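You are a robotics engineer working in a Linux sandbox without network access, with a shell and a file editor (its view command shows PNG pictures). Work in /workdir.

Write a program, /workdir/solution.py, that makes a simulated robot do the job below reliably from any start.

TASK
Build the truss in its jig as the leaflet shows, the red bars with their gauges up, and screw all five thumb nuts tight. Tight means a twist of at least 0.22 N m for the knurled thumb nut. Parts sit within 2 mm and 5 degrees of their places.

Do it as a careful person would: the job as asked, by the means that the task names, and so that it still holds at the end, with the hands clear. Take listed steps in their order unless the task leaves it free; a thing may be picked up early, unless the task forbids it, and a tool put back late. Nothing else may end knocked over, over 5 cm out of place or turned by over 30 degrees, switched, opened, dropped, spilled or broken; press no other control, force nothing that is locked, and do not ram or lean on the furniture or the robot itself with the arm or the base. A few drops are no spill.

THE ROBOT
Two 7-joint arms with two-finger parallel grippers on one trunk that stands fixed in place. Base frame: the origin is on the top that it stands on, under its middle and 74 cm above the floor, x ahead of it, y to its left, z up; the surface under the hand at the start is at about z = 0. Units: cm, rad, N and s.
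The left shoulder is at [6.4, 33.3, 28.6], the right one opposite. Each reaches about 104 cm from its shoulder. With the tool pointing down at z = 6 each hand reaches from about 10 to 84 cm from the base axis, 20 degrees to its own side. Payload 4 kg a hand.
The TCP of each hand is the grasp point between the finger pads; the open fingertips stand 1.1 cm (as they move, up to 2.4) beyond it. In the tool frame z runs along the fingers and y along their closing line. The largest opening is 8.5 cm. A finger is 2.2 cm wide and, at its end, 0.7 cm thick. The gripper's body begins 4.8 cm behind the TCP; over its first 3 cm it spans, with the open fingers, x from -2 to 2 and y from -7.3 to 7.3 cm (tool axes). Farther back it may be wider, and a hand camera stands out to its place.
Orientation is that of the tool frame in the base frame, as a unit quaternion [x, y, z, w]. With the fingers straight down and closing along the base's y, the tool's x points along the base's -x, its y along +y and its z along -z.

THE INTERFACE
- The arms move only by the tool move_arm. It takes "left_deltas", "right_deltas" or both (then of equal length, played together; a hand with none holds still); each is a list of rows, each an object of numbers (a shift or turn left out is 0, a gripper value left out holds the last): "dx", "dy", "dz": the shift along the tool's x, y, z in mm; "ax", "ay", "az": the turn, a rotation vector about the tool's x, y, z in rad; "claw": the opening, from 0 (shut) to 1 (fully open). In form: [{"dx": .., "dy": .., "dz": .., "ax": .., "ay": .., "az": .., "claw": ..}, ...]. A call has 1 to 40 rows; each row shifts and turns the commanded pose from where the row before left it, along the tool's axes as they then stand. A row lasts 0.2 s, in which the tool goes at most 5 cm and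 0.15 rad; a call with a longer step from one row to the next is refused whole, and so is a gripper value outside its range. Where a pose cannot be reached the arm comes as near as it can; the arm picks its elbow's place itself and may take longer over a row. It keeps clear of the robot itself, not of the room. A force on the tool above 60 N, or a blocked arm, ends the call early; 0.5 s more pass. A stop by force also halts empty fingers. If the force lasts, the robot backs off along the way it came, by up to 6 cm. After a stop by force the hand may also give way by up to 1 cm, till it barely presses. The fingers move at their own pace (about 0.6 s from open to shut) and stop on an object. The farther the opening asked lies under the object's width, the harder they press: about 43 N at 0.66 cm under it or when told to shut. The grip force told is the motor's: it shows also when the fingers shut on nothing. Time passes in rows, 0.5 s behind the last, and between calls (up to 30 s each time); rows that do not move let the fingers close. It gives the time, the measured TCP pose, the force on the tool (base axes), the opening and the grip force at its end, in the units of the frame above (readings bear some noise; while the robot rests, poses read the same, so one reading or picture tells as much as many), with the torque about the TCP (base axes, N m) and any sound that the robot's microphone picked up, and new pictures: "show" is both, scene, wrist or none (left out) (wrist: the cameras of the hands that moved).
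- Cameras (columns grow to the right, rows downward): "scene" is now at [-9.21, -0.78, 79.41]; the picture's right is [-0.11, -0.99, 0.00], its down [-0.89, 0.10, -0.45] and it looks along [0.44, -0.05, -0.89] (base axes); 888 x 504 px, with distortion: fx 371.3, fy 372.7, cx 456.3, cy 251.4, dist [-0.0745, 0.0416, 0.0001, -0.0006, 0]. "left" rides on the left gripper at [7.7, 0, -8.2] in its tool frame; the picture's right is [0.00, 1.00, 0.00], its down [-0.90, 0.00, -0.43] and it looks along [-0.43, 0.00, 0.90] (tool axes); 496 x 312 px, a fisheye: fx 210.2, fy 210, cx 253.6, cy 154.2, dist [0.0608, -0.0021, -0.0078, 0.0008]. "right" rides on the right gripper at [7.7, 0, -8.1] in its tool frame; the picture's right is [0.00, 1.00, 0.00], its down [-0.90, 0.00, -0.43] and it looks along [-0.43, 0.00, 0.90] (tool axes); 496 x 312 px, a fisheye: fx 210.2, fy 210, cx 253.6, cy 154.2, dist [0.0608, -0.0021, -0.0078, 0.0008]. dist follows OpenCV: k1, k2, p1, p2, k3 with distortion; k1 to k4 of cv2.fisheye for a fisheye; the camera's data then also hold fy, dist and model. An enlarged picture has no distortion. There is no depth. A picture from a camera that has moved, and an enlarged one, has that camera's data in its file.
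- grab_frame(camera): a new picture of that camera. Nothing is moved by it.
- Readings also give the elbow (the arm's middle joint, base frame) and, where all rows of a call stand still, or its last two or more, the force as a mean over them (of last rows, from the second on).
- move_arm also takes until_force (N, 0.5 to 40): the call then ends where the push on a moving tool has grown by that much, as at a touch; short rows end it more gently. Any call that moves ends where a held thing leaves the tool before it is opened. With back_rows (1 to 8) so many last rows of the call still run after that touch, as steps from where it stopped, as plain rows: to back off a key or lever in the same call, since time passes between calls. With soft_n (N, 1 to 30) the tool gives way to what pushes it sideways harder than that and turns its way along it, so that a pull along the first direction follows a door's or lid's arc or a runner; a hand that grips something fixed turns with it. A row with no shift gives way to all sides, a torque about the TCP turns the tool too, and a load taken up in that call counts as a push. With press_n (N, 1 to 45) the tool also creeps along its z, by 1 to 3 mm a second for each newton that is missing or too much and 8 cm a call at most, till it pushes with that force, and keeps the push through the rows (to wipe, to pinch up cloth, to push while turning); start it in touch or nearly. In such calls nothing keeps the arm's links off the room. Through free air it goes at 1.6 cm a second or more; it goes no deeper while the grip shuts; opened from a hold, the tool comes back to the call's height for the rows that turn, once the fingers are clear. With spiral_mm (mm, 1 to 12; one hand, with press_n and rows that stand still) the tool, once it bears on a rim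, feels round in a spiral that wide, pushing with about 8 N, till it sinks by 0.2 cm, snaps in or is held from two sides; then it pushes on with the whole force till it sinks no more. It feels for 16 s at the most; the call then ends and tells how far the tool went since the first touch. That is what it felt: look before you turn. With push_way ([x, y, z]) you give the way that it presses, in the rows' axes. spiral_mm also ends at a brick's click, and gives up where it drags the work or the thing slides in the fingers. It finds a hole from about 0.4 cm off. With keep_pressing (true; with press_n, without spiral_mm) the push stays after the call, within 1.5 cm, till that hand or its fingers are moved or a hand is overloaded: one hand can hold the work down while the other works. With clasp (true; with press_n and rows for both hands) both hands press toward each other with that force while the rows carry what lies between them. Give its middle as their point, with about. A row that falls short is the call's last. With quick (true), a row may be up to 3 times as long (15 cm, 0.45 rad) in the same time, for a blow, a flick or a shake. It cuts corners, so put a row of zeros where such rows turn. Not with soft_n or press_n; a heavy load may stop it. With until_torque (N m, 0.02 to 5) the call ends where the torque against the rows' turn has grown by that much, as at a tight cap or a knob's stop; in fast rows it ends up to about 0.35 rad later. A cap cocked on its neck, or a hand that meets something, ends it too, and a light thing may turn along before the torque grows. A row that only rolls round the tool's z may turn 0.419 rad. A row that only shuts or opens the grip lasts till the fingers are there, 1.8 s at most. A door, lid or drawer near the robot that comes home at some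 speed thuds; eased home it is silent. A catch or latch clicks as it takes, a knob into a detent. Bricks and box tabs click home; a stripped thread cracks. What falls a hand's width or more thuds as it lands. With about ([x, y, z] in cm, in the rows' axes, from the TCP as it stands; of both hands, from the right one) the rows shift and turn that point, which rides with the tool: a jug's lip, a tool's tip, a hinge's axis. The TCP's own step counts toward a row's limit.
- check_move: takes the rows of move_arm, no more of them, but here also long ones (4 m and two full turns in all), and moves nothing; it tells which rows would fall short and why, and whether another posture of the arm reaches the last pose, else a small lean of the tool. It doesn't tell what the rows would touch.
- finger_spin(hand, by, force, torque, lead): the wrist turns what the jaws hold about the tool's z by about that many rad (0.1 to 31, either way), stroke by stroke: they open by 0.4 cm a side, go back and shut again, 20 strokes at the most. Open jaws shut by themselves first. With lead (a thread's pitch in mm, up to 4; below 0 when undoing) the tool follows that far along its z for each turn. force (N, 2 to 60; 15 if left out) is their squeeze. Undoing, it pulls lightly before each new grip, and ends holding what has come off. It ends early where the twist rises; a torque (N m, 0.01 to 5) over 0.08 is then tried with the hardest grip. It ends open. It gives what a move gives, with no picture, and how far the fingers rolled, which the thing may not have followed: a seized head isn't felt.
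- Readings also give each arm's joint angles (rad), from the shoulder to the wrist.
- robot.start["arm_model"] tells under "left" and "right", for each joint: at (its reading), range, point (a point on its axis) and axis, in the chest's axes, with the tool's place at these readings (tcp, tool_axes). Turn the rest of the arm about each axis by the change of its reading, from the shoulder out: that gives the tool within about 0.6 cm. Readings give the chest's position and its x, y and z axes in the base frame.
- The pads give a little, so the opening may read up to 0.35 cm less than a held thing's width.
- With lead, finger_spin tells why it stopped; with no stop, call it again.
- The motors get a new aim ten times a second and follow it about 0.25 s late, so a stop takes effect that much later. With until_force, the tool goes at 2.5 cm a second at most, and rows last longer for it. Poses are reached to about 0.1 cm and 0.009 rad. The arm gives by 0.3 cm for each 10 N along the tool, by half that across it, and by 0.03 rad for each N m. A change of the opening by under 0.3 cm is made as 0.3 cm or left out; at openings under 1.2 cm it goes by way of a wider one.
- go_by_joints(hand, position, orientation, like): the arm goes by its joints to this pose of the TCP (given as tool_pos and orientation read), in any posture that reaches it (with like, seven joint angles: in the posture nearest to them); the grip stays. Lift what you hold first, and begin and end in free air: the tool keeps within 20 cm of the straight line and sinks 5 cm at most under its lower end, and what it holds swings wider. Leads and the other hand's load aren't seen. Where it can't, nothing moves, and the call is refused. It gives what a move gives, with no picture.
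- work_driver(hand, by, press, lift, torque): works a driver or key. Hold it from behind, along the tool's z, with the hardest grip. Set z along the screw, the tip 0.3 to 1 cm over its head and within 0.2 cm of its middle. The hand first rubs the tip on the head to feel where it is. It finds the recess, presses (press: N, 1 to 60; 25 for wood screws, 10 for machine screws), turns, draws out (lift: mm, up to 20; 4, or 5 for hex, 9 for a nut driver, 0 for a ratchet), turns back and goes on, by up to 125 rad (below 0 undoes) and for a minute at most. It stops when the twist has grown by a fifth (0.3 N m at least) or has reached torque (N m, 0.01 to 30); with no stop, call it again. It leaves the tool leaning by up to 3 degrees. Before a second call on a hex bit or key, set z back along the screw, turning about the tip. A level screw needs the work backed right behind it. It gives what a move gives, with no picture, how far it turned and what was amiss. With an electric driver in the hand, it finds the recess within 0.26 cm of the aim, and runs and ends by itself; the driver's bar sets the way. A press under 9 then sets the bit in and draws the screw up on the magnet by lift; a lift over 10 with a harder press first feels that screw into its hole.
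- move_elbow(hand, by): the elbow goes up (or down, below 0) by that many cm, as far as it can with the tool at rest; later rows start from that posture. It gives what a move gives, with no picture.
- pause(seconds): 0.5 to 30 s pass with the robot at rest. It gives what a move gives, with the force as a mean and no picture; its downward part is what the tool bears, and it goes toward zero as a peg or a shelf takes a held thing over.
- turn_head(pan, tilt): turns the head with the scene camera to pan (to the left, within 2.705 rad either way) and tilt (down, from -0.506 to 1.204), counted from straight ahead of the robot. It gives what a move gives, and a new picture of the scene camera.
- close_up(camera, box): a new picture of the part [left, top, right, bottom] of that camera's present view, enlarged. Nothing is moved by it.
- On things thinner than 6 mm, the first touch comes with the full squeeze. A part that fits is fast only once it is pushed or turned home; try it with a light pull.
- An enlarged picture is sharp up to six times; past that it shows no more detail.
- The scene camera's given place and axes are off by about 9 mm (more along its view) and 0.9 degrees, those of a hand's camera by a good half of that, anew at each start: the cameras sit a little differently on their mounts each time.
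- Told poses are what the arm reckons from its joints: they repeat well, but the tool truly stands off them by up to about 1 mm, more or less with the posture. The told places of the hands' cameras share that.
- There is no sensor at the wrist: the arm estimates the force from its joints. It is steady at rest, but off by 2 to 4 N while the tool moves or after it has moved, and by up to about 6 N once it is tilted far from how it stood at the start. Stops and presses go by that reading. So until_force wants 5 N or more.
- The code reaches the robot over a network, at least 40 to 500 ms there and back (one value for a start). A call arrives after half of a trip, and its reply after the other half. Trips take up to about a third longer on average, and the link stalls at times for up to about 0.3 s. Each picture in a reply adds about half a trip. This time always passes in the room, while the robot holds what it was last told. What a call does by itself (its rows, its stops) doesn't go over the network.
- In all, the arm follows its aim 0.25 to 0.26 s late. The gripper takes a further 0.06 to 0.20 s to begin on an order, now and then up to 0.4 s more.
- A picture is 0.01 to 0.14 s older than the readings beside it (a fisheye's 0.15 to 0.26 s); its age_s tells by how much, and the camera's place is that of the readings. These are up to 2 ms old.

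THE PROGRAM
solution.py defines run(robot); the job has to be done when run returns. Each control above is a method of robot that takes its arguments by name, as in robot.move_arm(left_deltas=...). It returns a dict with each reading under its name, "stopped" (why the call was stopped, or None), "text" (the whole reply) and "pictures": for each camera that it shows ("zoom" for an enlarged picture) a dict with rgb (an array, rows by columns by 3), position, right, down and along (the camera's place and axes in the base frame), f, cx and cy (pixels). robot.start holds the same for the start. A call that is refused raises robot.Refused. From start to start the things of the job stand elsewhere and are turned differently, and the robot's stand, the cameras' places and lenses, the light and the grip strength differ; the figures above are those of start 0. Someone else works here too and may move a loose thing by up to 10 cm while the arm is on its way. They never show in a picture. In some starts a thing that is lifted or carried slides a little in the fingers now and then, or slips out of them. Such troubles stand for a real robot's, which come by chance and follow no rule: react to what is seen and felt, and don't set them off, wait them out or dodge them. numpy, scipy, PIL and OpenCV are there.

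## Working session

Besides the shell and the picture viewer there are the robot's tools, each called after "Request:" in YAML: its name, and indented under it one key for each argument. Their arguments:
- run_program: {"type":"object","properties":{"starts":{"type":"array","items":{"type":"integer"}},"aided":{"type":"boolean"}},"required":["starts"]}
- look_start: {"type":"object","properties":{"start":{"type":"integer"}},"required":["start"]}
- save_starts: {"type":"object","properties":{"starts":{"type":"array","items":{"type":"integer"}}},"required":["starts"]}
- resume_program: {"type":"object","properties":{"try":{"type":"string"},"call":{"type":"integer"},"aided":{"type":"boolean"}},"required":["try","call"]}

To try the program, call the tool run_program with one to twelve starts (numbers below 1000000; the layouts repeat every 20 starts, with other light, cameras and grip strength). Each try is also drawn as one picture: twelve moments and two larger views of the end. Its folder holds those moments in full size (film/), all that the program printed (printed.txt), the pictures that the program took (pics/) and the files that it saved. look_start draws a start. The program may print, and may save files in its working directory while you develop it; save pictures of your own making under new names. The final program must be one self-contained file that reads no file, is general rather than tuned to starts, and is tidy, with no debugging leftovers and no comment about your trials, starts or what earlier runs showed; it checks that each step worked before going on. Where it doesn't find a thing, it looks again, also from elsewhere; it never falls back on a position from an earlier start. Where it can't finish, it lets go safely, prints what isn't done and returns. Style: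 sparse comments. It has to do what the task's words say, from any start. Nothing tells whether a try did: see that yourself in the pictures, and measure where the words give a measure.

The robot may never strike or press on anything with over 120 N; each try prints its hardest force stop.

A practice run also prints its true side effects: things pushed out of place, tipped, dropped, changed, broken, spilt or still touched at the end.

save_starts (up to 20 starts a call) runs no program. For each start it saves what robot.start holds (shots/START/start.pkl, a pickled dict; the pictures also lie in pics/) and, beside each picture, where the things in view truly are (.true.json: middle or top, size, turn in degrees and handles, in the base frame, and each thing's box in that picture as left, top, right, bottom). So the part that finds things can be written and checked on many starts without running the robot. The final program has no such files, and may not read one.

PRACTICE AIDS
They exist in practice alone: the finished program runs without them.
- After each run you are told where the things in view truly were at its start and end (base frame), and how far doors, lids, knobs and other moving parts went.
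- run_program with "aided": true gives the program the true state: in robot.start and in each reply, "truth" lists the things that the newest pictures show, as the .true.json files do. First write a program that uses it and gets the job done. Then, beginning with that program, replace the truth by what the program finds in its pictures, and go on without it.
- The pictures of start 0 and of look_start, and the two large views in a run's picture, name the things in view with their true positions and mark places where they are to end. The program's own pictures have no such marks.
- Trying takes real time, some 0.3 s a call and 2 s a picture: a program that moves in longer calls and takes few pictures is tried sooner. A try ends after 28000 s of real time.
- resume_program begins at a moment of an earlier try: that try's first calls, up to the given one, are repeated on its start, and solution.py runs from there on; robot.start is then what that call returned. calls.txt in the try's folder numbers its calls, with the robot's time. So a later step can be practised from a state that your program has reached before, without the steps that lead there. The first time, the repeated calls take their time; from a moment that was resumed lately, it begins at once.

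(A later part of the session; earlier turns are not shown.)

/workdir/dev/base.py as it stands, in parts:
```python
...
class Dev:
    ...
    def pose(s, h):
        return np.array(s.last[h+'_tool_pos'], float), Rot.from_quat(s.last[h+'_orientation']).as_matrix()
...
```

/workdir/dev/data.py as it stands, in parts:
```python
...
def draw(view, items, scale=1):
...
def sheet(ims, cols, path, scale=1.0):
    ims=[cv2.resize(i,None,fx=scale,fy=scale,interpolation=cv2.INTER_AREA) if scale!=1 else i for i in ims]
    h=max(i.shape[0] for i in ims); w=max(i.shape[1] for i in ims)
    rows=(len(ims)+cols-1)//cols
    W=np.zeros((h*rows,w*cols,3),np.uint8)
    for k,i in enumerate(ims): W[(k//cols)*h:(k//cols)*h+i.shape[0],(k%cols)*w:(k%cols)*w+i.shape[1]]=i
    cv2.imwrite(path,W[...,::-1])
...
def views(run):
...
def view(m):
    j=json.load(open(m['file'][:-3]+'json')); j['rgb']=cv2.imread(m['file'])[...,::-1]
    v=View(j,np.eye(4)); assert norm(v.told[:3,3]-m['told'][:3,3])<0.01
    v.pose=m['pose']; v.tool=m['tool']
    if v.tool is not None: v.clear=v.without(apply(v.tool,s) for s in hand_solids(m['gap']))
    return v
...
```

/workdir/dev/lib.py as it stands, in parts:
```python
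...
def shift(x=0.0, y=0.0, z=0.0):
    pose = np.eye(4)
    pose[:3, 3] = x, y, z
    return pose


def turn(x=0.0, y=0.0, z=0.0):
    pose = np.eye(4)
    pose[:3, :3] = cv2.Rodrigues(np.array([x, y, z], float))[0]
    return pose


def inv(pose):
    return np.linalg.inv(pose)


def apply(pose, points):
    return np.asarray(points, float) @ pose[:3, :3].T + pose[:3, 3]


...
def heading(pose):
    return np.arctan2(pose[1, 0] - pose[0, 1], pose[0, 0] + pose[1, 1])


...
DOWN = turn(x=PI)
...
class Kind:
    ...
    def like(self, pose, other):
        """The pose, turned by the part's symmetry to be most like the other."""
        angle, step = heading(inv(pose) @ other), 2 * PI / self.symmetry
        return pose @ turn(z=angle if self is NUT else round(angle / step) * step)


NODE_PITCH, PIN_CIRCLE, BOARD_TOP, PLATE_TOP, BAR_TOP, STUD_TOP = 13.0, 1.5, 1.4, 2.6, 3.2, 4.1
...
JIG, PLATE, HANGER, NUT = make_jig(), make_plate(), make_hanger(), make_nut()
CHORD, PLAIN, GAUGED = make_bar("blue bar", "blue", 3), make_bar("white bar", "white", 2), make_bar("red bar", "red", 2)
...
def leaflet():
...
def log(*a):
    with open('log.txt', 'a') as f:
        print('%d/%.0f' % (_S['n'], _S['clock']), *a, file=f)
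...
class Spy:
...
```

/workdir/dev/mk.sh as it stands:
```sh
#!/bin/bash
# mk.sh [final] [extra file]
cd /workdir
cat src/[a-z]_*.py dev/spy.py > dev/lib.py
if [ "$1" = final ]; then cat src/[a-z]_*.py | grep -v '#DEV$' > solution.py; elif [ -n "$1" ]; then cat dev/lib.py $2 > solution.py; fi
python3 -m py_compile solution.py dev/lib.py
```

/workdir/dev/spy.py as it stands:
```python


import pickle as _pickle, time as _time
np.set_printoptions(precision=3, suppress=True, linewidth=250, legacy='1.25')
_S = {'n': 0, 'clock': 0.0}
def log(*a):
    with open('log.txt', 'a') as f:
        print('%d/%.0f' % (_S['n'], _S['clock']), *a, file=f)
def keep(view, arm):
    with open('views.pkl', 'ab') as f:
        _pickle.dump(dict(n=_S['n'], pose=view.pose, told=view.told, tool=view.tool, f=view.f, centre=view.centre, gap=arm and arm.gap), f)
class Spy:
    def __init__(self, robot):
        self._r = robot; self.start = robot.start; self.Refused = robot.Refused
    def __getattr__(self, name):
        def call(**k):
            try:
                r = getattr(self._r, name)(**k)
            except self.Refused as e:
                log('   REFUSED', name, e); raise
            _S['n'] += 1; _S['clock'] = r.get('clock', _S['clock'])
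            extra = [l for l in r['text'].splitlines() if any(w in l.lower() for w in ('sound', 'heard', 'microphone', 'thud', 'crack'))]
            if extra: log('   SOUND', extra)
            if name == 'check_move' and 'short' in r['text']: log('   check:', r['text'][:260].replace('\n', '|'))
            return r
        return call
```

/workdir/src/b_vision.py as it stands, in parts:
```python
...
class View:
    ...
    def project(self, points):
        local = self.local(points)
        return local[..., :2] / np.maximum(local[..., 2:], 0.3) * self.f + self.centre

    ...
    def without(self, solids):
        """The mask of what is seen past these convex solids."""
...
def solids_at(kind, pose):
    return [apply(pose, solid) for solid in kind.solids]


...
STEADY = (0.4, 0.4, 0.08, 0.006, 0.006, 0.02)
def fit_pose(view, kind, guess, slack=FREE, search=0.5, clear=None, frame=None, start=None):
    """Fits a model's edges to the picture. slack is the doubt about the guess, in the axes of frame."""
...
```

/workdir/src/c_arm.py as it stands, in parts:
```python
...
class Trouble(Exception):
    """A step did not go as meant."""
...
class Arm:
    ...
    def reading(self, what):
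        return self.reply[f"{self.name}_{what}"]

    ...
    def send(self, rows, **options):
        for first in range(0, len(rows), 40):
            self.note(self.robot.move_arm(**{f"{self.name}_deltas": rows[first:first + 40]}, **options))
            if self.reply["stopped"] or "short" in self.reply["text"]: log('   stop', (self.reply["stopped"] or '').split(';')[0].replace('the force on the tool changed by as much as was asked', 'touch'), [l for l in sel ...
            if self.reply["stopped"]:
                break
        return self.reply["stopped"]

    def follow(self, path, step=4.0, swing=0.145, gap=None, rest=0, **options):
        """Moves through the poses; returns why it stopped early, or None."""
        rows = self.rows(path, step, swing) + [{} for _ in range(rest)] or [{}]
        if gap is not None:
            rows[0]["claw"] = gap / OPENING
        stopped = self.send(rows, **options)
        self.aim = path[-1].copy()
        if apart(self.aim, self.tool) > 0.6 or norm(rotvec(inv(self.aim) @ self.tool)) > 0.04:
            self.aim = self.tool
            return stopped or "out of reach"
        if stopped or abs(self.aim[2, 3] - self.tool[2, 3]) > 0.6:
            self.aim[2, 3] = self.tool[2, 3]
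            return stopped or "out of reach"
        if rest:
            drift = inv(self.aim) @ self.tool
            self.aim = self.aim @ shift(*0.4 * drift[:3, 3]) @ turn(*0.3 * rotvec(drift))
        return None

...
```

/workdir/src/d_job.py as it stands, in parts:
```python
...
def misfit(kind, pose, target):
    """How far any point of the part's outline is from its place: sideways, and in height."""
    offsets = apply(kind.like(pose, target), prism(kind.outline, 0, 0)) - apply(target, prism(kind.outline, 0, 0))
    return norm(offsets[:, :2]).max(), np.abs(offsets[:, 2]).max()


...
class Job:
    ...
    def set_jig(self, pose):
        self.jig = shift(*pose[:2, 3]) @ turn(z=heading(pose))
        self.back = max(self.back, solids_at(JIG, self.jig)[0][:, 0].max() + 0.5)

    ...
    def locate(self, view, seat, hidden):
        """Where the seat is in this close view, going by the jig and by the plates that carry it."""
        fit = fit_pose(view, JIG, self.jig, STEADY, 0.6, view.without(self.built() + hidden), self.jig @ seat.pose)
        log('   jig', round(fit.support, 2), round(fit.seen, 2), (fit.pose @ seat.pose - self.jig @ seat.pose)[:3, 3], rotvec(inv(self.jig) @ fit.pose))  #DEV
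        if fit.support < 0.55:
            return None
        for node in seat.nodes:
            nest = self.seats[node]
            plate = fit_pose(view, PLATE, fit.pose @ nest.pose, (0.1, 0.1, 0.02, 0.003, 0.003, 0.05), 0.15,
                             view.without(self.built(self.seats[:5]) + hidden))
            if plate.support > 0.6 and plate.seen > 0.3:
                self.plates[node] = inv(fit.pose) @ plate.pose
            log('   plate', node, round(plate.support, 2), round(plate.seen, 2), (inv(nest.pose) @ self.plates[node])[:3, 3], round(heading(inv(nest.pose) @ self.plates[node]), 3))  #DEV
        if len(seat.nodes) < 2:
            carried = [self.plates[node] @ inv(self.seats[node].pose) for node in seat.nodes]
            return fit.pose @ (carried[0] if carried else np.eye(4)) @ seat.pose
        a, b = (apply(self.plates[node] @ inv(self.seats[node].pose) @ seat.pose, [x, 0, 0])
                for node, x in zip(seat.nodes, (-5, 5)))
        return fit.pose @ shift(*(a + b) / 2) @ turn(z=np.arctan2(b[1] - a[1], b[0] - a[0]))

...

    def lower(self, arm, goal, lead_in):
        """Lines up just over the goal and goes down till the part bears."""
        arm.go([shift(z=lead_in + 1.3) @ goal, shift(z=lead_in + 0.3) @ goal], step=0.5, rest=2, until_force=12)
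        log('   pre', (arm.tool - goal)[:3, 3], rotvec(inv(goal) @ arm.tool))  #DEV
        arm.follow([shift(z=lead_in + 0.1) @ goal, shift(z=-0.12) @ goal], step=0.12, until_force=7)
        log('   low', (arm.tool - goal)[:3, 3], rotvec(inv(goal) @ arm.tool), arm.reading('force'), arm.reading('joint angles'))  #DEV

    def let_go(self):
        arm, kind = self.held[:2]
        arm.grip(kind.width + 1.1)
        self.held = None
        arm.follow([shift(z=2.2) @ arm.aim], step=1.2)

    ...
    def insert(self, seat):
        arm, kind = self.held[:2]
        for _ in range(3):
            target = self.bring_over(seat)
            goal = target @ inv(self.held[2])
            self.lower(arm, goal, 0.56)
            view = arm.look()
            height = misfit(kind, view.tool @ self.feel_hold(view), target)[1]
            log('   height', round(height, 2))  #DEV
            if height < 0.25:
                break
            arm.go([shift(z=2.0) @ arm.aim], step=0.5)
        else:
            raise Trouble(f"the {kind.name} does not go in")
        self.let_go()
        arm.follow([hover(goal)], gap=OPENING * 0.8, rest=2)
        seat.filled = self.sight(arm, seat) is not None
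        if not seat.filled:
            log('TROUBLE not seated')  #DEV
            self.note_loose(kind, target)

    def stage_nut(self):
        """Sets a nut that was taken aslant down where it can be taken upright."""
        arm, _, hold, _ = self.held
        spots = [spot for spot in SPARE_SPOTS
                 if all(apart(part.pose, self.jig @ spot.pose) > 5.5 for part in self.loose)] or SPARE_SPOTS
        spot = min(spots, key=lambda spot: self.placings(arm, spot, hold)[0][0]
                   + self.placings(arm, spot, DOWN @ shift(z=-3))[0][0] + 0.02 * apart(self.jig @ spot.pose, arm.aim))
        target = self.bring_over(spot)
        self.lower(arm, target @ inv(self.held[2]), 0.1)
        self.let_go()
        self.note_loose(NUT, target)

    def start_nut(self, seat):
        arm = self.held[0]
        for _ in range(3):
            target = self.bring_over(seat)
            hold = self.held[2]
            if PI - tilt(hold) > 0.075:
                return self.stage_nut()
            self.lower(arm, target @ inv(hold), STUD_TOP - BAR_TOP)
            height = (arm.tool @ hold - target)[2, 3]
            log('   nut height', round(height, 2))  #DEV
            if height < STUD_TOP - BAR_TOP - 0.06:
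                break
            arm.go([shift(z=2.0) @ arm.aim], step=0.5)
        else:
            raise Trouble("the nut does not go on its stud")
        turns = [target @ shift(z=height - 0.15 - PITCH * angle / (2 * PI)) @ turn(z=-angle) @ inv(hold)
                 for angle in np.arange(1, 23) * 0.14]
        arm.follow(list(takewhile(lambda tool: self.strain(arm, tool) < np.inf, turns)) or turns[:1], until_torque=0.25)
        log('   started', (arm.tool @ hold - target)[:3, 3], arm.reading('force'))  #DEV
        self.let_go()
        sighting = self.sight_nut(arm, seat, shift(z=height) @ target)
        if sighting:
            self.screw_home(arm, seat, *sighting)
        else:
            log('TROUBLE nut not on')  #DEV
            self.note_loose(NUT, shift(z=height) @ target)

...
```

Request:
run_program:
  starts: [0,3,17]

```text
start 0: the program crashed; ended at 764 s after 518 calls; force stops 0; side effects: none; picture: runs/008_start0/film.png
truly, at the start (base frame, cm): truss jig middle [31.2, -3.9, 1.3], turned 171.0 degrees; gusset plate middle [43.5, 32.7, 2.2], turned -90.0 degrees; gusset plate middle [43.1, 19.1, 1.9], turned 175.0 degrees; gusset plate middle [34.9, 34.9, 2.2], turned -147.0 degrees; gusset plate middle [35.0, 24.3, 2.2], turned -90.0 degrees; gusset plate middle [21.8, 33.5, 2.0], turned -74.0 degrees; chord bar middle [42.5, -24.3, 2.1], turned 0.0 degrees; chord bar middle [42.5, -34.5, 2.1], turned 0.0 degrees; chord bar middle [42.5, -41.3, 2.1], turned 0.0 degrees; plain bar middle [42.5, -31.1, 2.1], turned 0.0 degrees; plain bar middle [42.5, -44.7, 2.1], turned 0.0 degrees; gauged bar middle [42.5, -27.7, 2.1], turned 0.0 degrees; gauged bar middle [42.5, -37.9, 2.1], turned 0.0 degrees; load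 hanger middle [26.7, 24.3, 1.9], turned -90.0 degrees; knurled thumb nut middle [30.6, -27.3, 1.6], turned -70.0 degrees; knurled thumb nut middle [31.5, -34.5, 1.6], turned -90.0 degrees
truly, at the end (base frame, cm): truss jig middle [31.2, -3.9, 1.3], turned 171.0 degrees; gusset plate middle [19.0, 2.4, 2.8], turned 172.0 degrees; gusset plate middle [44.7, -1.5, 2.8], turned 111.0 degrees; gusset plate middle [23.7, -9.7, 2.8], turned 112.0 degrees; gusset plate middle [31.9, 0.5, 2.8], turned -128.0 degrees; gusset plate middle [36.6, -11.7, 2.8], turned -129.0 degrees; chord bar middle [42.3, -24.1, 2.1], turned 0.0 degrees; chord bar middle [42.5, -34.5, 2.1], turned 0.0 degrees; chord bar middle [42.5, -41.3, 2.1], turned 0.0 degrees; plain bar middle [42.5, -31.1, 2.1], turned 0.0 degrees; plain bar middle [42.5, -44.7, 2.1], turned 0.0 degrees; gauged bar middle [42.5, -27.7, 2.1], turned 0.0 degrees; gauged bar middle [42.5, -37.9, 2.1], turned 0.0 degrees; load hanger middle [26.7, 24.3, 1.9], turned -90.0 degrees; knurled thumb nut middle [30.6, -27.3, 1.6], turned -70.0 degrees; knurled thumb nut middle [31.5, -34.5, 1.6], turned -90.0 degrees
Trying again: the gusset plate does not go in.
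Trying again: the gusset plate does not go in.
Trying again: the gusset plate does not go in.
Trying again: the gusset plate does not go in.
Trying again: the gusset plate does not go in.
Trying again: the gusset plate does not go in.
Trying again: the gusset plate does not go in.
Trying again: the gusset plate does not go in.
Trying again: the blue bar does not go in.
Not done: 13 a blue bar is not in its place.
Traceback (most recent call last):
  File "solution.py", line 1296, in run
    job.build()
    ~~~~~~~~~^^
  File "solution.py", line 1275, in build
    self.fill(seat)
    ~~~~~~~~~^^^^^^
  File "solution.py", line 1253, in fill
    self.insert(seat)
    ~~~~~~~~~~~^^^^^^
  File "solution.py", line 1127, in insert
    target = self.bring_over(seat)
  File "solution.py", line 1099, in bring_over
    target = self.locate(view, seat, solids_at(kind, view.tool @ hold))
  File "solution.py", line 966, in locate
    plate = fit_pose(view, PLATE, fit.pose @ nest.pose, (0.1, 0.1, 0.02, 0.003, 0.003, 0.05), 0.15,
  File "solution.py", line 366, in fit_pose
    visible = sample(clear, view.project(edges[:, :3])) > 0
              ~~~~~~^^^^^^^^^^^^^^^^^^^^^^^^^^^^^^^^^^^
  File "solution.py", line 229, in sample
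    grid = pixels.reshape(len(pixels), -1, 2)
ValueError: cannot reshape array of size 0 into shape (0,newaxis,2)

start 3: the program crashed; ended at 490 s after 311 calls; force stops 0; side effects: none; picture: runs/008_start3/film.png
truly, at the start (base frame, cm): truss jig middle [31.0, 3.5, 1.3], turned -90.0 degrees; gusset plate middle [38.6, 38.9, 2.2], turned -92.0 degrees; gusset plate middle [38.4, 30.5, 2.2], turned -92.0 degrees; gusset plate middle [30.2, 39.2, 2.2], turned -92.0 degrees; gusset plate middle [29.9, 30.8, 2.2], turned -92.0 degrees; gusset plate middle [19.6, 39.7, 2.2], turned 20.0 degrees; chord bar middle [37.5, -19.3, 2.1], turned 0.0 degrees; chord bar middle [37.5, -29.5, 2.1], turned 0.0 degrees; chord bar middle [37.5, -36.3, 2.1], turned 0.0 degrees; plain bar middle [37.5, -26.1, 2.1], turned 0.0 degrees; plain bar middle [37.5, -39.7, 2.1], turned 0.0 degrees; gauged bar middle [37.5, -22.7, 2.1], turned 0.0 degrees; gauged bar middle [37.5, -32.9, 2.1], turned 0.0 degrees; load hanger middle [21.5, 31.1, 1.9], turned -92.0 degrees; knurled thumb nut middle [25.1, -17.2, 1.6], turned -78.0 degrees; knurled thumb nut middle [26.2, -24.0, 1.6], turned 108.0 degrees
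truly, at the end (base frame, cm): truss jig middle [31.0, 3.5, 1.3], turned -90.0 degrees; gusset plate middle [37.9, -3.0, 2.8], turned 89.0 degrees; gusset plate middle [26.6, 3.4, 2.8], turned 150.0 degrees; gusset plate middle [26.6, -9.5, 2.8], turned 150.0 degrees; gusset plate middle [26.6, 16.4, 2.8], turned -90.0 degrees; gusset plate middle [37.9, 9.9, 2.8], turned -29.0 degrees; chord bar middle [26.6, 9.9, 2.9], turned 90.0 degrees; chord bar middle [26.6, -3.1, 2.9], turned 90.0 degrees; chord bar middle [37.9, 3.4, 2.9], turned 90.0 degrees; plain bar middle [37.5, -26.2, 2.1], turned 0.0 degrees; plain bar middle [37.5, -39.7, 2.1], turned 0.0 degrees; gauged bar middle [37.5, -22.7, 2.1], turned 0.0 degrees; gauged bar middle [37.5, -32.9, 2.1], turned 0.0 degrees; load hanger middle [21.5, 31.1, 1.9], turned -92.0 degrees; knurled thumb nut middle [25.1, -17.2, 1.6], turned -78.0 degrees; knurled thumb nut middle [26.2, -24.0, 1.6], turned 108.0 degrees
Trying again: the gusset plate does not go in.
Trying again: the gusset plate does not go in.
Trying again: the gusset plate does not go in.
Not done: 10 a white bar is not in its place.
Traceback (most recent call last):
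  File "solution.py", line 1296, in run
    job.build()
    ~~~~~~~~~^^
  File "solution.py", line 1275, in build
    self.fill(seat)
    ~~~~~~~~~^^^^^^
  File "solution.py", line 1253, in fill
    self.insert(seat)
    ~~~~~~~~~~~^^^^^^
  File "solution.py", line 1127, in insert
    target = self.bring_over(seat)
  File "solution.py", line 1099, in bring_over
    target = self.locate(view, seat, solids_at(kind, view.tool @ hold))
  File "solution.py", line 966, in locate
    plate = fit_pose(view, PLATE, fit.pose @ nest.pose, (0.1, 0.1, 0.02, 0.003, 0.003, 0.05), 0.15,
  File "solution.py", line 366, in fit_pose
    visible = sample(clear, view.project(edges[:, :3])) > 0
              ~~~~~~^^^^^^^^^^^^^^^^^^^^^^^^^^^^^^^^^^^
  File "solution.py", line 229, in sample
    grid = pixels.reshape(len(pixels), -1, 2)
ValueError: cannot reshape array of size 0 into shape (0,newaxis,2)

start 17: the program crashed; ended at 294 s after 170 calls; force stops 0; side effects: none; picture: runs/008_start17/film.png
truly, at the start (base frame, cm): truss jig middle [25.8, 5.4, 1.3], turned 4.0 degrees; gusset plate middle [37.4, 45.2, 2.2], turned -86.0 degrees; gusset plate middle [37.9, 36.9, 2.2], turned -86.0 degrees; gusset plate middle [30.2, 47.1, 2.2], turned 42.0 degrees; gusset plate middle [29.4, 36.3, 2.2], turned -86.0 degrees; gusset plate middle [18.0, 46.6, 2.2], turned 39.0 degrees; chord bar middle [37.5, -14.3, 2.1], turned 0.0 degrees; chord bar middle [37.5, -24.5, 2.1], turned 0.0 degrees; chord bar middle [37.5, -31.3, 2.1], turned 0.0 degrees; plain bar middle [37.5, -21.1, 2.1], turned 0.0 degrees; plain bar middle [37.5, -34.7, 2.1], turned 0.0 degrees; gauged bar middle [37.5, -17.7, 2.1], turned 0.0 degrees; gauged bar middle [37.5, -27.9, 2.1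], turned 0.0 degrees; load hanger middle [21.1, 35.8, 1.9], turned -86.0 degrees; knurled thumb nut middle [26.5, -16.0, 1.6], turned -90.0 degrees; knurled thumb nut middle [26.5, -24.5, 1.6], turned -90.0 degrees
truly, at the end (base frame, cm): truss jig middle [25.8, 5.4, 1.3], turned 4.0 degrees; gusset plate middle [26.2, 1.0, 2.8], turned -176.0 degrees; gusset plate middle [18.9, 11.8, 2.8], turned -116.0 degrees; gusset plate middle [39.1, 1.9, 2.8], turned -56.0 degrees; gusset plate middle [13.2, 0.1, 2.8], turned -116.0 degrees; gusset plate middle [31.8, 12.7, 2.8], turned 64.0 degrees; chord bar middle [37.3, -14.3, 2.1], turned 0.0 degrees; chord bar middle [37.5, -24.5, 2.1], turned 0.0 degrees; chord bar middle [37.5, -31.3, 2.1], turned 0.0 degrees; plain bar middle [37.5, -21.1, 2.1], turned 0.0 degrees; plain bar middle [37.5, -34.7, 2.1], turned 0.0 degrees; gauged bar middle [37.5, -17.7, 2.1], turned 0.0 degrees; gauged bar middle [37.5, -27.9, 2.1], turned 0.0 degrees; load hanger middle [21.1, 35.8, 1.9], turned -86.0 degrees; knurled thumb nut middle [26.5, -16.0, 1.6], turned -90.0 degrees; knurled thumb nut middle [26.5, -24.5, 1.6], turned -90.0 degrees
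Not done: 13 a blue bar is not in its place.
Traceback (most recent call last):
  File "solution.py", line 1296, in run
    job.build()
    ~~~~~~~~~^^
  File "solution.py", line 1275, in build
    self.fill(seat)
    ~~~~~~~~~^^^^^^
  File "solution.py", line 1253, in fill
    self.insert(seat)
    ~~~~~~~~~~~^^^^^^
  File "solution.py", line 1127, in insert
    target = self.bring_over(seat)
  File "solution.py", line 1099, in bring_over
    target = self.locate(view, seat, solids_at(kind, view.tool @ hold))
  File "solution.py", line 966, in locate
    plate = fit_pose(view, PLATE, fit.pose @ nest.pose, (0.1, 0.1, 0.02, 0.003, 0.003, 0.05), 0.15,
  File "solution.py", line 366, in fit_pose
    visible = sample(clear, view.project(edges[:, :3])) > 0
              ~~~~~~^^^^^^^^^^^^^^^^^^^^^^^^^^^^^^^^^^^
  File "solution.py", line 229, in sample
    grid = pixels.reshape(len(pixels), -1, 2)
ValueError: cannot reshape array of size 0 into shape (0,newaxis,2)
```

```bash
cd /workdir; grep -h " cal " runs/008_*/log.txt | cut -c1-200; grep -v -E "found|options|stop" runs/008_start0/log.txt | cut -c1-110 | sed -n 5,22p; echo; grep -v -E "found|options|stop" runs/008_start0/log.txt | grep -A19 -m1 "seat 5" | cut -c1-110
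```

```text
23/40 cal right [ 0.318  0.095 -0.189] [-0.002 -0.007  0.004] [31.818  0.584] 2.991 [(1.0, 0.03), (0.98, 0.03), (0.99, 0.04), (1.0, 0.04), (0.99, 0.01)]
40/63 cal left [0.648 0.095 1.107] [-0.007 -0.004 -0.003] [31.856  0.413] 2.989 [(1.0, 0.03), (0.99, 0.02), (0.99, 0.04), (0.99, 0.01), (0.97, 0.03)]
42/68 scene cal 0.59375 [-0.2    1.512 -1.015]
23/45 cal right [-0.13  -0.559 -1.665] [-0.005  0.003  0.012] [26.094  0.994] 0.0707 [(1.0, 0.03), (0.99, 0.02), (1.0, 0.01), (0.99, 0.03), (0.98, 0.03)]
40/73 cal left [-0.08  -0.337  0.564] [ 0.008 -0.004 -0.007] [26.204  1.019] 0.068 [(1.0, 0.03), (1.0, 0.01), (0.99, 0.02), (0.99, 0.02), (0.99, 0.01)]
42/78 scene cal 0.9490196078431372 [ 0.44   0.26  -0.035]
23/42 cal right [ 0.39  -0.136 -0.108] [-0.003 -0.003  0.006] [26.663  3.467] -1.572 [(0.99, 0.06), (0.98, 0.02), (0.94, 0.05), (0.96, 0.04), (0.98, 0.02)]
40/67 cal left [-0.118 -0.087  0.047] [-0.006 -0.012 -0.005] [26.574  3.465] -1.5714 [(1.0, 0.02), (1.0, 0.02), (0.99, 0.04), (0.99, 0.02), (1.0, 0.03)]
42/73 scene cal 0.61328125 [-0.003 -0.6    0.361]
47/82    look 1.0 [42.993 19.566  0.528] [-0.424  0.091  0.086] [ 0.01  -0.013 -0.   ] 0.287
50/86   grip right 4.4 42.8 [-0.012  0.018  0.002] [0.7, -0.6, 1.4] [0.888, 0.92, 0.049, 1.396, -0.379, 0.634,
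53/90    hold 0.93 0.77 [-0.069  0.051 -0.157] [ 0.001  0.006 -0.   ] gap 4.4
53/90    jig 0.98 0.34 [-0.031  0.153 -0.   ] [-0.001 -0.004  0.002]
54/93    pre [-0.033 -0.015  0.912] [0.003 0.    0.001]
55/95    low [ 0.027 -0.065  0.432] [0.003 0.    0.001] [-1.2, -0.9, 1.8] [0.801, 0.775, 0.194, 1.649, -0.206,
56/95    hold 0.94 0.96 [-0.057 -0.007  0.001] [ 0.003 -0.021  0.001] gap 4.4
56/95    height 0.47
60/98    hold 0.9 0.77 [ 0.063  0.008 -0.008] [-0.002  0.021 -0.001] gap 4.4
60/98    jig 0.99 0.34 [-0.011  0.15   0.024] [-0.    -0.004  0.002]
61/102    pre [ 0.012 -0.002  0.864] [0.    0.004 0.003]
62/104    low [ 0.022 -0.042  0.424] [-0.005 -0.003  0.003] [0.3, -1.3, 1.1] [0.805, 0.775, 0.19, 1.646, -0.18
63/104    hold 0.92 0.96 [-0.061 -0.008  0.007] [ 0.002 -0.021  0.002] gap 4.4
63/104    height 0.46
67/107    hold 0.92 0.77 [ 0.059  0.007 -0.005] [-0.002  0.021 -0.002] gap 4.4
67/107    jig 0.99 0.33 [-0.023  0.152  0.021] [-0.001 -0.004  0.001]
68/110    pre [ 0.011 -0.004  0.835] [ 0.    -0.002  0.002]
69/113    low [0.061 0.046 0.525] [ 0.001  0.003 -0.001] [0.5, -0.8, 1.0] [0.787, 0.771, 0.169, 1.648, -0.178,

456/674 seat 5 blue bar
460/684    look 0.86 [ 42.528 -24.193   1.931] [-0.426  0.351  0.519] [ 0.005 -0.078 -0.015] 0.001
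463/689   grip right 0.88 43.1 [-0.008  0.037 -0.   ] [0.0, -0.6, 0.2] [0.229, 0.602, -0.002, 2.086, -0.007, 0
466/692    hold 0.95 0.55 [ 0.06   0.077 -0.232] [-0.001  0.043 -0.004] gap 0.88
466/692    jig 0.98 0.22 [-0.017  0.133  0.003] [ 0.005 -0.001  0.003]
466/692    plate 0 1.0 0.75 [-0.036 -0.033 -0.001] -0.001
466/692    plate 1 0.0 0.0 [0. 0. 0.] 0.0
467/696    pre [ 0.031 -0.064  0.91 ] [-0.003  0.006  0.002]
468/698    low [ 0.021 -0.064  0.55 ] [-0.003  0.006  0.002] [1.4, -1.8, 0.7] [0.794, 0.703, 0.038, 1.768, -0.
469/698    hold 0.9 0.54 [ 0.008  0.005 -0.025] [-0.001  0.002 -0.   ] gap 0.88
469/698    height 0.61
473/701    hold 0.98 0.55 [-0.002 -0.001  0.011] [-0.001 -0.    -0.   ] gap 0.88
473/701    jig 0.93 0.22 [-0.013  0.151 -0.008] [ 0.004 -0.001  0.003]
473/701    plate 0 1.0 0.73 [ 0.012 -0.043 -0.003] -0.004
473/701    plate 1 0.0 0.0 [0. 0. 0.] 0.0
474/704    pre [ 0.042 -0.062  0.957] [-0.001  0.003  0.007]
475/706    low [ 0.002 -0.052  0.807] [-0.003  0.005  0.007] [0.8, -3.9, 2.9] [0.794, 0.7, 0.04, 1.766, -0.082
476/706    hold 0.88 0.57 [ 0.015 -0.004 -0.041] [-0.001  0.026  0.004] gap 0.92
476/706    height 1.02
480/709    hold 0.95 0.58 [-0.015 -0.     0.039] [-0.001 -0.005 -0.002] gap 0.88
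```

```bash
cd /workdir/dev; cat > t.py <<'EOF'
from data import *
V=views('008_start0'); S=leaflet(); J=shift(31.818,0.584)@turn(z=2.991)
ims=[]
for n,k in ((53,PLATE),(56,PLATE),(469,CHORD)):
    v=view(V[n])
    hold=shift(z=2.6)@DOWN if k is PLATE else shift(z=2.0)@DOWN
    frame=v.tool@shift(z=hold[2,3]-k.face)
    f=fit_pose(v,k,v.tool@hold,(0.6, 0.1, 0.4, 0.015, 0.2, 0.02),0.5,frame=frame)
    hid=solids_at(k,f.pose)+([] if k is PLATE else [x for q in S[:5] for x in solids_at(PLATE,J@q.pose)])
    j=fit_pose(v,JIG,J,STEADY,0.6,v.without(hid),J@S[0].pose)
    t=j.pose@S[0 if k is PLATE else 5].pose
    print(f.support,j.support,(inv(v.tool)@f.pose)[:3,3],(inv(v.tool)@t)[:3,3],heading(inv(t)@k.like(f.pose,t)))
    c=(v.project(apply(v.tool,[1 if k is PLATE else 5.5,0,2]))*2).astype(int)
    ims.append(draw(v,[(k,f.pose,(255,0,0)),(JIG,j.pose,(255,0,255))],2)[max(c[1]-200,0):c[1]+200,c[0]-210:c[0]+210])
sheet(ims,3,'../v/m.png')
EOF
python3 t.py
```

```text
0.9305555555555556 0.9666666666666667 [-0.069  0.051  2.45 ] [ 2.525 -0.097  7.529] -0.002124904639674023
0.9230769230769231 0.6428571428571429 [-0.134  0.048  2.446] [0.008 0.013 2.822] -0.004789626923728011
0.8571428571428571 1.0 [0.061 0.077 1.91 ] [-0.05   0.148  2.46 ] -2.9164394725234466e-05
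```

View /workdir/v/m.png

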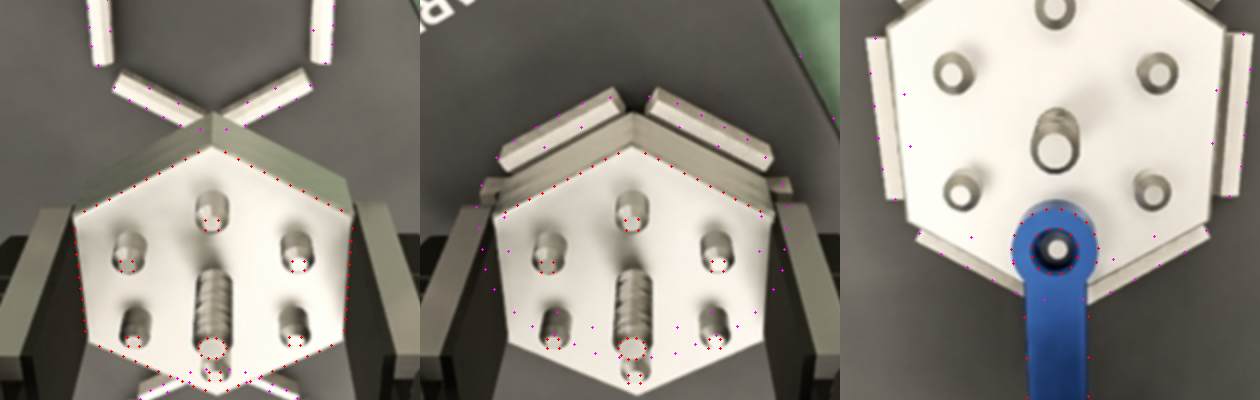

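```bash
cd /workdir && cat > dev/x_ins.py <<'EOF'

def run(robot):
    robot = Spy(robot)
    a = Arm(robot, 'right')
    down = lambda: (-a.tool[2, :3]).tolist()
    z0 = a.tool[2, 3]
    a.send([{}] * 2, press_n=12, spiral_mm=2.5, push_way=down())
    log('first', a.tool[2, 3] - z0, a.reply['stopped'], a.reading('force'))
    a.aim = a.tool
    a.follow([shift(z=0.25) @ a.aim]); log(a.tool[2,3]-z0, a.reading('force'))
    a.aim = a.tool
    seat = a.tool.copy()
    for d in (0.12, 0.22):
        for k in range(3):
            for m in ('push', 'spiral'):
                ang = k * 2.1
                a.follow([shift(z=1.4) @ seat], step=0.5, rest=2)
                g = shift(d * np.cos(ang), d * np.sin(ang)) @ seat
                a.follow([shift(z=2) @ g, shift(z=1.3) @ g], rest=2)
                a.follow([shift(z=0.9) @ g], rest=2)
                e0 = (a.tool - seat)[:3, 3]
                t = a.reply['clock']
                if m == 'push':
                    a.follow([shift(z=-0.6) @ g], step=0.12, until_force=18)
                else:
                    a.send([{}] * 2, press_n=14, spiral_mm=3, push_way=down()); a.aim = shift(z=-0.3) @ a.tool
                log(m, e0[:2], '->', (a.tool - seat)[:3, 3], a.reading('force'), round(a.reply['clock'] - t, 1), (a.reply['stopped'] or '')[:100] if m == 'spiral' else '')
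    log(a.reply['text'][:400])
EOF
dev/mk.sh dev dev/x_ins.py
```

```text
(no output)
```

Request:
resume_program:
  try: "008_start0"
  call: 55

```text
start 0: the program ran to its end; ended at 240 s after 50 calls; force stops 0; side effects: wt jig is still touched; wt node1 is still touched; picture: runs/009_start0/film.png
truly, at the start (base frame, cm): truss jig middle [31.2, -3.9, 1.3], turned 171.0 degrees; gusset plate middle [43.5, 32.7, 2.2], turned -90.0 degrees; gusset plate middle [43.1, 19.1, 1.9], turned 175.0 degrees; gusset plate middle [34.9, 34.9, 2.2], turned -147.0 degrees; gusset plate middle [35.0, 24.3, 2.2], turned -90.0 degrees; gusset plate middle [21.8, 33.5, 2.0], turned -74.0 degrees; chord bar middle [42.5, -24.3, 2.1], turned 0.0 degrees; chord bar middle [42.5, -34.5, 2.1], turned 0.0 degrees; chord bar middle [42.5, -41.3, 2.1], turned 0.0 degrees; plain bar middle [42.5, -31.1, 2.1], turned 0.0 degrees; plain bar middle [42.5, -44.7, 2.1], turned 0.0 degrees; gauged bar middle [42.5, -27.7, 2.1], turned 0.0 degrees; gauged bar middle [42.5, -37.9, 2.1], turned 0.0 degrees; load hanger middle [26.7, 24.3, 1.9], turned -90.0 degrees; knurled thumb nut middle [30.6, -27.3, 1.6], turned -70.0 degrees; knurled thumb nut middle [31.5, -34.5, 1.6], turned -90.0 degrees
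truly, at the end (base frame, cm): truss jig middle [30.9, -4.4, 1.3], turned 170.0 degrees; gusset plate middle [43.5, 32.7, 2.2], turned -90.0 degrees; gusset plate middle [44.5, -2.3, 3.0], turned 171.0 degrees; gusset plate middle [34.9, 34.9, 2.2], turned -147.0 degrees; gusset plate middle [35.0, 24.3, 2.2], turned -90.0 degrees; gusset plate middle [21.8, 33.5, 2.0], turned -74.0 degrees; chord bar middle [42.5, -24.3, 2.1], turned 0.0 degrees; chord bar middle [42.5, -34.5, 2.1], turned 0.0 degrees; chord bar middle [42.5, -41.3, 2.1], turned 0.0 degrees; plain bar middle [42.5, -31.1, 2.1], turned 0.0 degrees; plain bar middle [42.5, -44.7, 2.1], turned 0.0 degrees; gauged bar middle [42.5, -27.7, 2.1], turned 0.0 degrees; gauged bar middle [42.5, -37.9, 2.1], turned 0.0 degrees; load hanger middle [26.7, 24.3, 1.9], turned -90.0 degrees; knurled thumb nut middle [30.6, -27.3, 1.6], turned -70.0 degrees; knurled thumb nut middle [31.5, -34.5, 1.6], turned -90.0 degrees
```

```bash
cd /workdir; cat $(ls -d runs/* | tail -1)/log.txt | cut -c1-220; grep -n -E "seat|height|low" runs/008_start3/log.txt | grep -A30 "seat 5" | cut -c1-80
```

```text
1/103    stop stopped in row 2 (right hand): it sank and bears again, or is held from two sides []
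1/103 first -0.16000000000000014 stopped in row 2 (right hand): it sank and bears again, or is held from two sides; the commanded pose is now the measured one [0.8, -0.3, 2.1]
2/104 0.0 [0.6, -0.3, 0.7]
6/112 push [ 0.1  -0.02] -> [ 0.1   0.02 -0.17] [-1.6, -3.1, 6.2] 3.2 
10/125    stop stopped in row 2 (right hand): it sank and bears again, or is held from two sides []
10/125 spiral [0.09 0.01] -> [-0.03 -0.13 -0.15] [1.8, 0.4, 1.9] 9.1 stopped in row 2 (right hand): it sank and bears again, or is held from two sides; the commanded pos
14/133 push [-0.06  0.14] -> [ 0.03  0.05 -0.18] [-0.5, -3.4, 7.5] 3.4 
18/146    stop stopped in row 2 (right hand): it sank and bears again, or is held from two sides []
18/146 spiral [-0.05  0.11] -> [-0.13 -0.29 -0.14] [1.0, -0.9, 1.7] 8.2 stopped in row 2 (right hand): it sank and bears again, or is held from two sides; the commanded pos
22/154 push [-0.1  -0.11] -> [-0.09 -0.2  -0.19] [-0.6, -2.9, 7.7] 3.2 
26/166    stop stopped in row 2 (right hand): it sank and bears again, or is held from two sides []
26/166 spiral [-0.08 -0.08] -> [-0.2  -0.51 -0.16] [2.4, -1.0, 1.4] 8.3 stopped in row 2 (right hand): it sank and bears again, or is held from two sides; the commanded pos
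30/174 push [0.23 0.  ] -> [0.23 0.05 0.08] [-1.8, -2.2, 11.1] 3.1 
34/186 spiral [0.2  0.05] -> [-0.15  0.53  0.08] [0.1, 2.1, 7.1] 7.8 
38/194 push [-0.16  0.17] -> [-0.15  0.12  0.07] [-2.0, -2.8, 12.1] 3.2 
42/215    stop stopped in row 2 (right hand): it sank and bears again, or is held from two sides []
42/215 spiral [-0.15  0.13] -> [-0.06 -0.39 -0.15] [0.1, -2.0, 0.7] 16.8 stopped in row 2 (right hand): it sank and bears again, or is held from two sides; the commanded pos
46/223 push [-0.04 -0.2 ] -> [-0.07 -0.14  0.04] [-3.4, -4.2, 11.9] 3.2 
50/240    stop stopped in row 2 (right hand): it sank and bears again, or is held from two sides []
50/240 spiral [-0.09 -0.15] -> [-0.11 -0.42 -0.14] [0.4, -2.7, 1.3] 13.1 stopped in row 2 (right hand): it sank and bears again, or is held from two sides; the commanded pos
50/240 clock: 239.9
left_tool_pos: [28.91, 56.71, 29.88]
left_orientation: [0.921, 0.39, 0.001, 0.0]
left_force: [0.4, -1.4, -1.1]
left_mean force: [0.4, -1.34, -1.12]
left_wrist_torque: [0.3, -0.07, 0.08]
left_finger_gap: 8.52
left_gripper_force: 0.0
left_joint angles: [0.199, 0.093, 1.11, 1.84, -0.089, 1.26, 0.136]
left_elbow: [10.51, 33.01, 70.39]
right_tool_pos: [44.44, -2.18, 4.14]
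right_orientation
170:238/380 seat 5 blue bar
179:250/403    low [-0.033  0.025  0.247] [ 0.003  0.003 -0.004] [-1.1, -1.1, 4.
181:251/403    height 0.15
186:255/408 seat 6 blue bar
196:266/427    low [-0.017  0.017  0.264] [ 0.005 -0.002 -0.001] [-1.4, 0.7, 1.4
198:267/427    height 0.17
203:271/431 seat 7 blue bar
212:282/450    low [-0.012  0.072  0.235] [-0.001  0.002 -0.002] [-1.9, 1.2, 5.8
214:283/450    height 0.19
219:287/455 seat 8 white bar
229:298/473    low [0.037 0.068 0.489] [ 0.004 -0.001 -0.001] [-0.2, 1.8, -1.3] 
231:299/473    height 0.64
```

```bash
cd /workdir && python3 - <<'EOF'
p='src/b_vision.py'; s=open(p).read()
s=s.replace('''    grid = pixels.reshape(len(pixels), -1, 2)
''','''    if not len(pixels):
        return np.zeros((0,) + image.shape[2:])
    grid = pixels.reshape(len(pixels), -1, 2)
''')
open(p,'w').write(s)
p='src/d_job.py'; s=open(p).read()
s=s.replace("def lower(self, arm, goal, lead_in):","def lower(self, arm, goal, lead_in, force):")
s=s.replace("shift(z=-0.12) @ goal], step=0.12, until_force=7)","shift(z=-0.025 * force) @ goal], step=0.13, until_force=force)")
s=s.replace("self.lower(arm, goal, 0.56)","self.lower(arm, goal, 0.56, 20)")
s=s.replace("inv(self.held[2]), 0.1)","inv(self.held[2]), 0.1, 7)")
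s=s.replace("inv(hold), STUD_TOP - BAR_TOP)","inv(hold), STUD_TOP - BAR_TOP, 12)")
s=s.replace('''            log('   height', round(height, 2))  #DEV
            if height < 0.25:
                break
''','''            _t = self.locate(view, seat, solids_at(kind, view.tool @ self.held[2]))  #DEV
            log('   height', round(height, 2), _t is not None and (inv(view.tool) @ _t - self.held[2])[:3, 3], (inv(goal) @ arm.tool)[:3, 3])  #DEV
            if height < 0.27:
                break
''')
s=s.replace('''            raise Trouble(f"the {kind.name} does not go in")
        self.let_go()''','''            raise Trouble(f"the {kind.name} does not go in")
        arm.follow([shift(z=arm.tool[2, 3] + 0.05 - arm.aim[2, 3]) @ arm.aim])
        self.let_go()''')
s=s.replace('''        if fit.support < 0.55:
            return None
        for node''','''        if fit.support < 0.55:
            return None
        if misfit(JIG, fit.pose, self.jig)[0] > 0.35:
            self.set_jig(fit.pose)
        for node''')
open(p,'w').write(s)
p='src/c_arm.py'; s=open(p).read()
s=s.replace('''        if stopped or abs(self.aim[2, 3] - self.tool[2, 3]) > 0.6:''','''        if stopped or abs(self.aim[2, 3] - self.tool[2, 3]) > 0.6 + 0.04 * options.get("until_force", 0):''')
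open(p,'w').write(s)
EOF
dev/mk.sh dev
```

```text
(no output)
```

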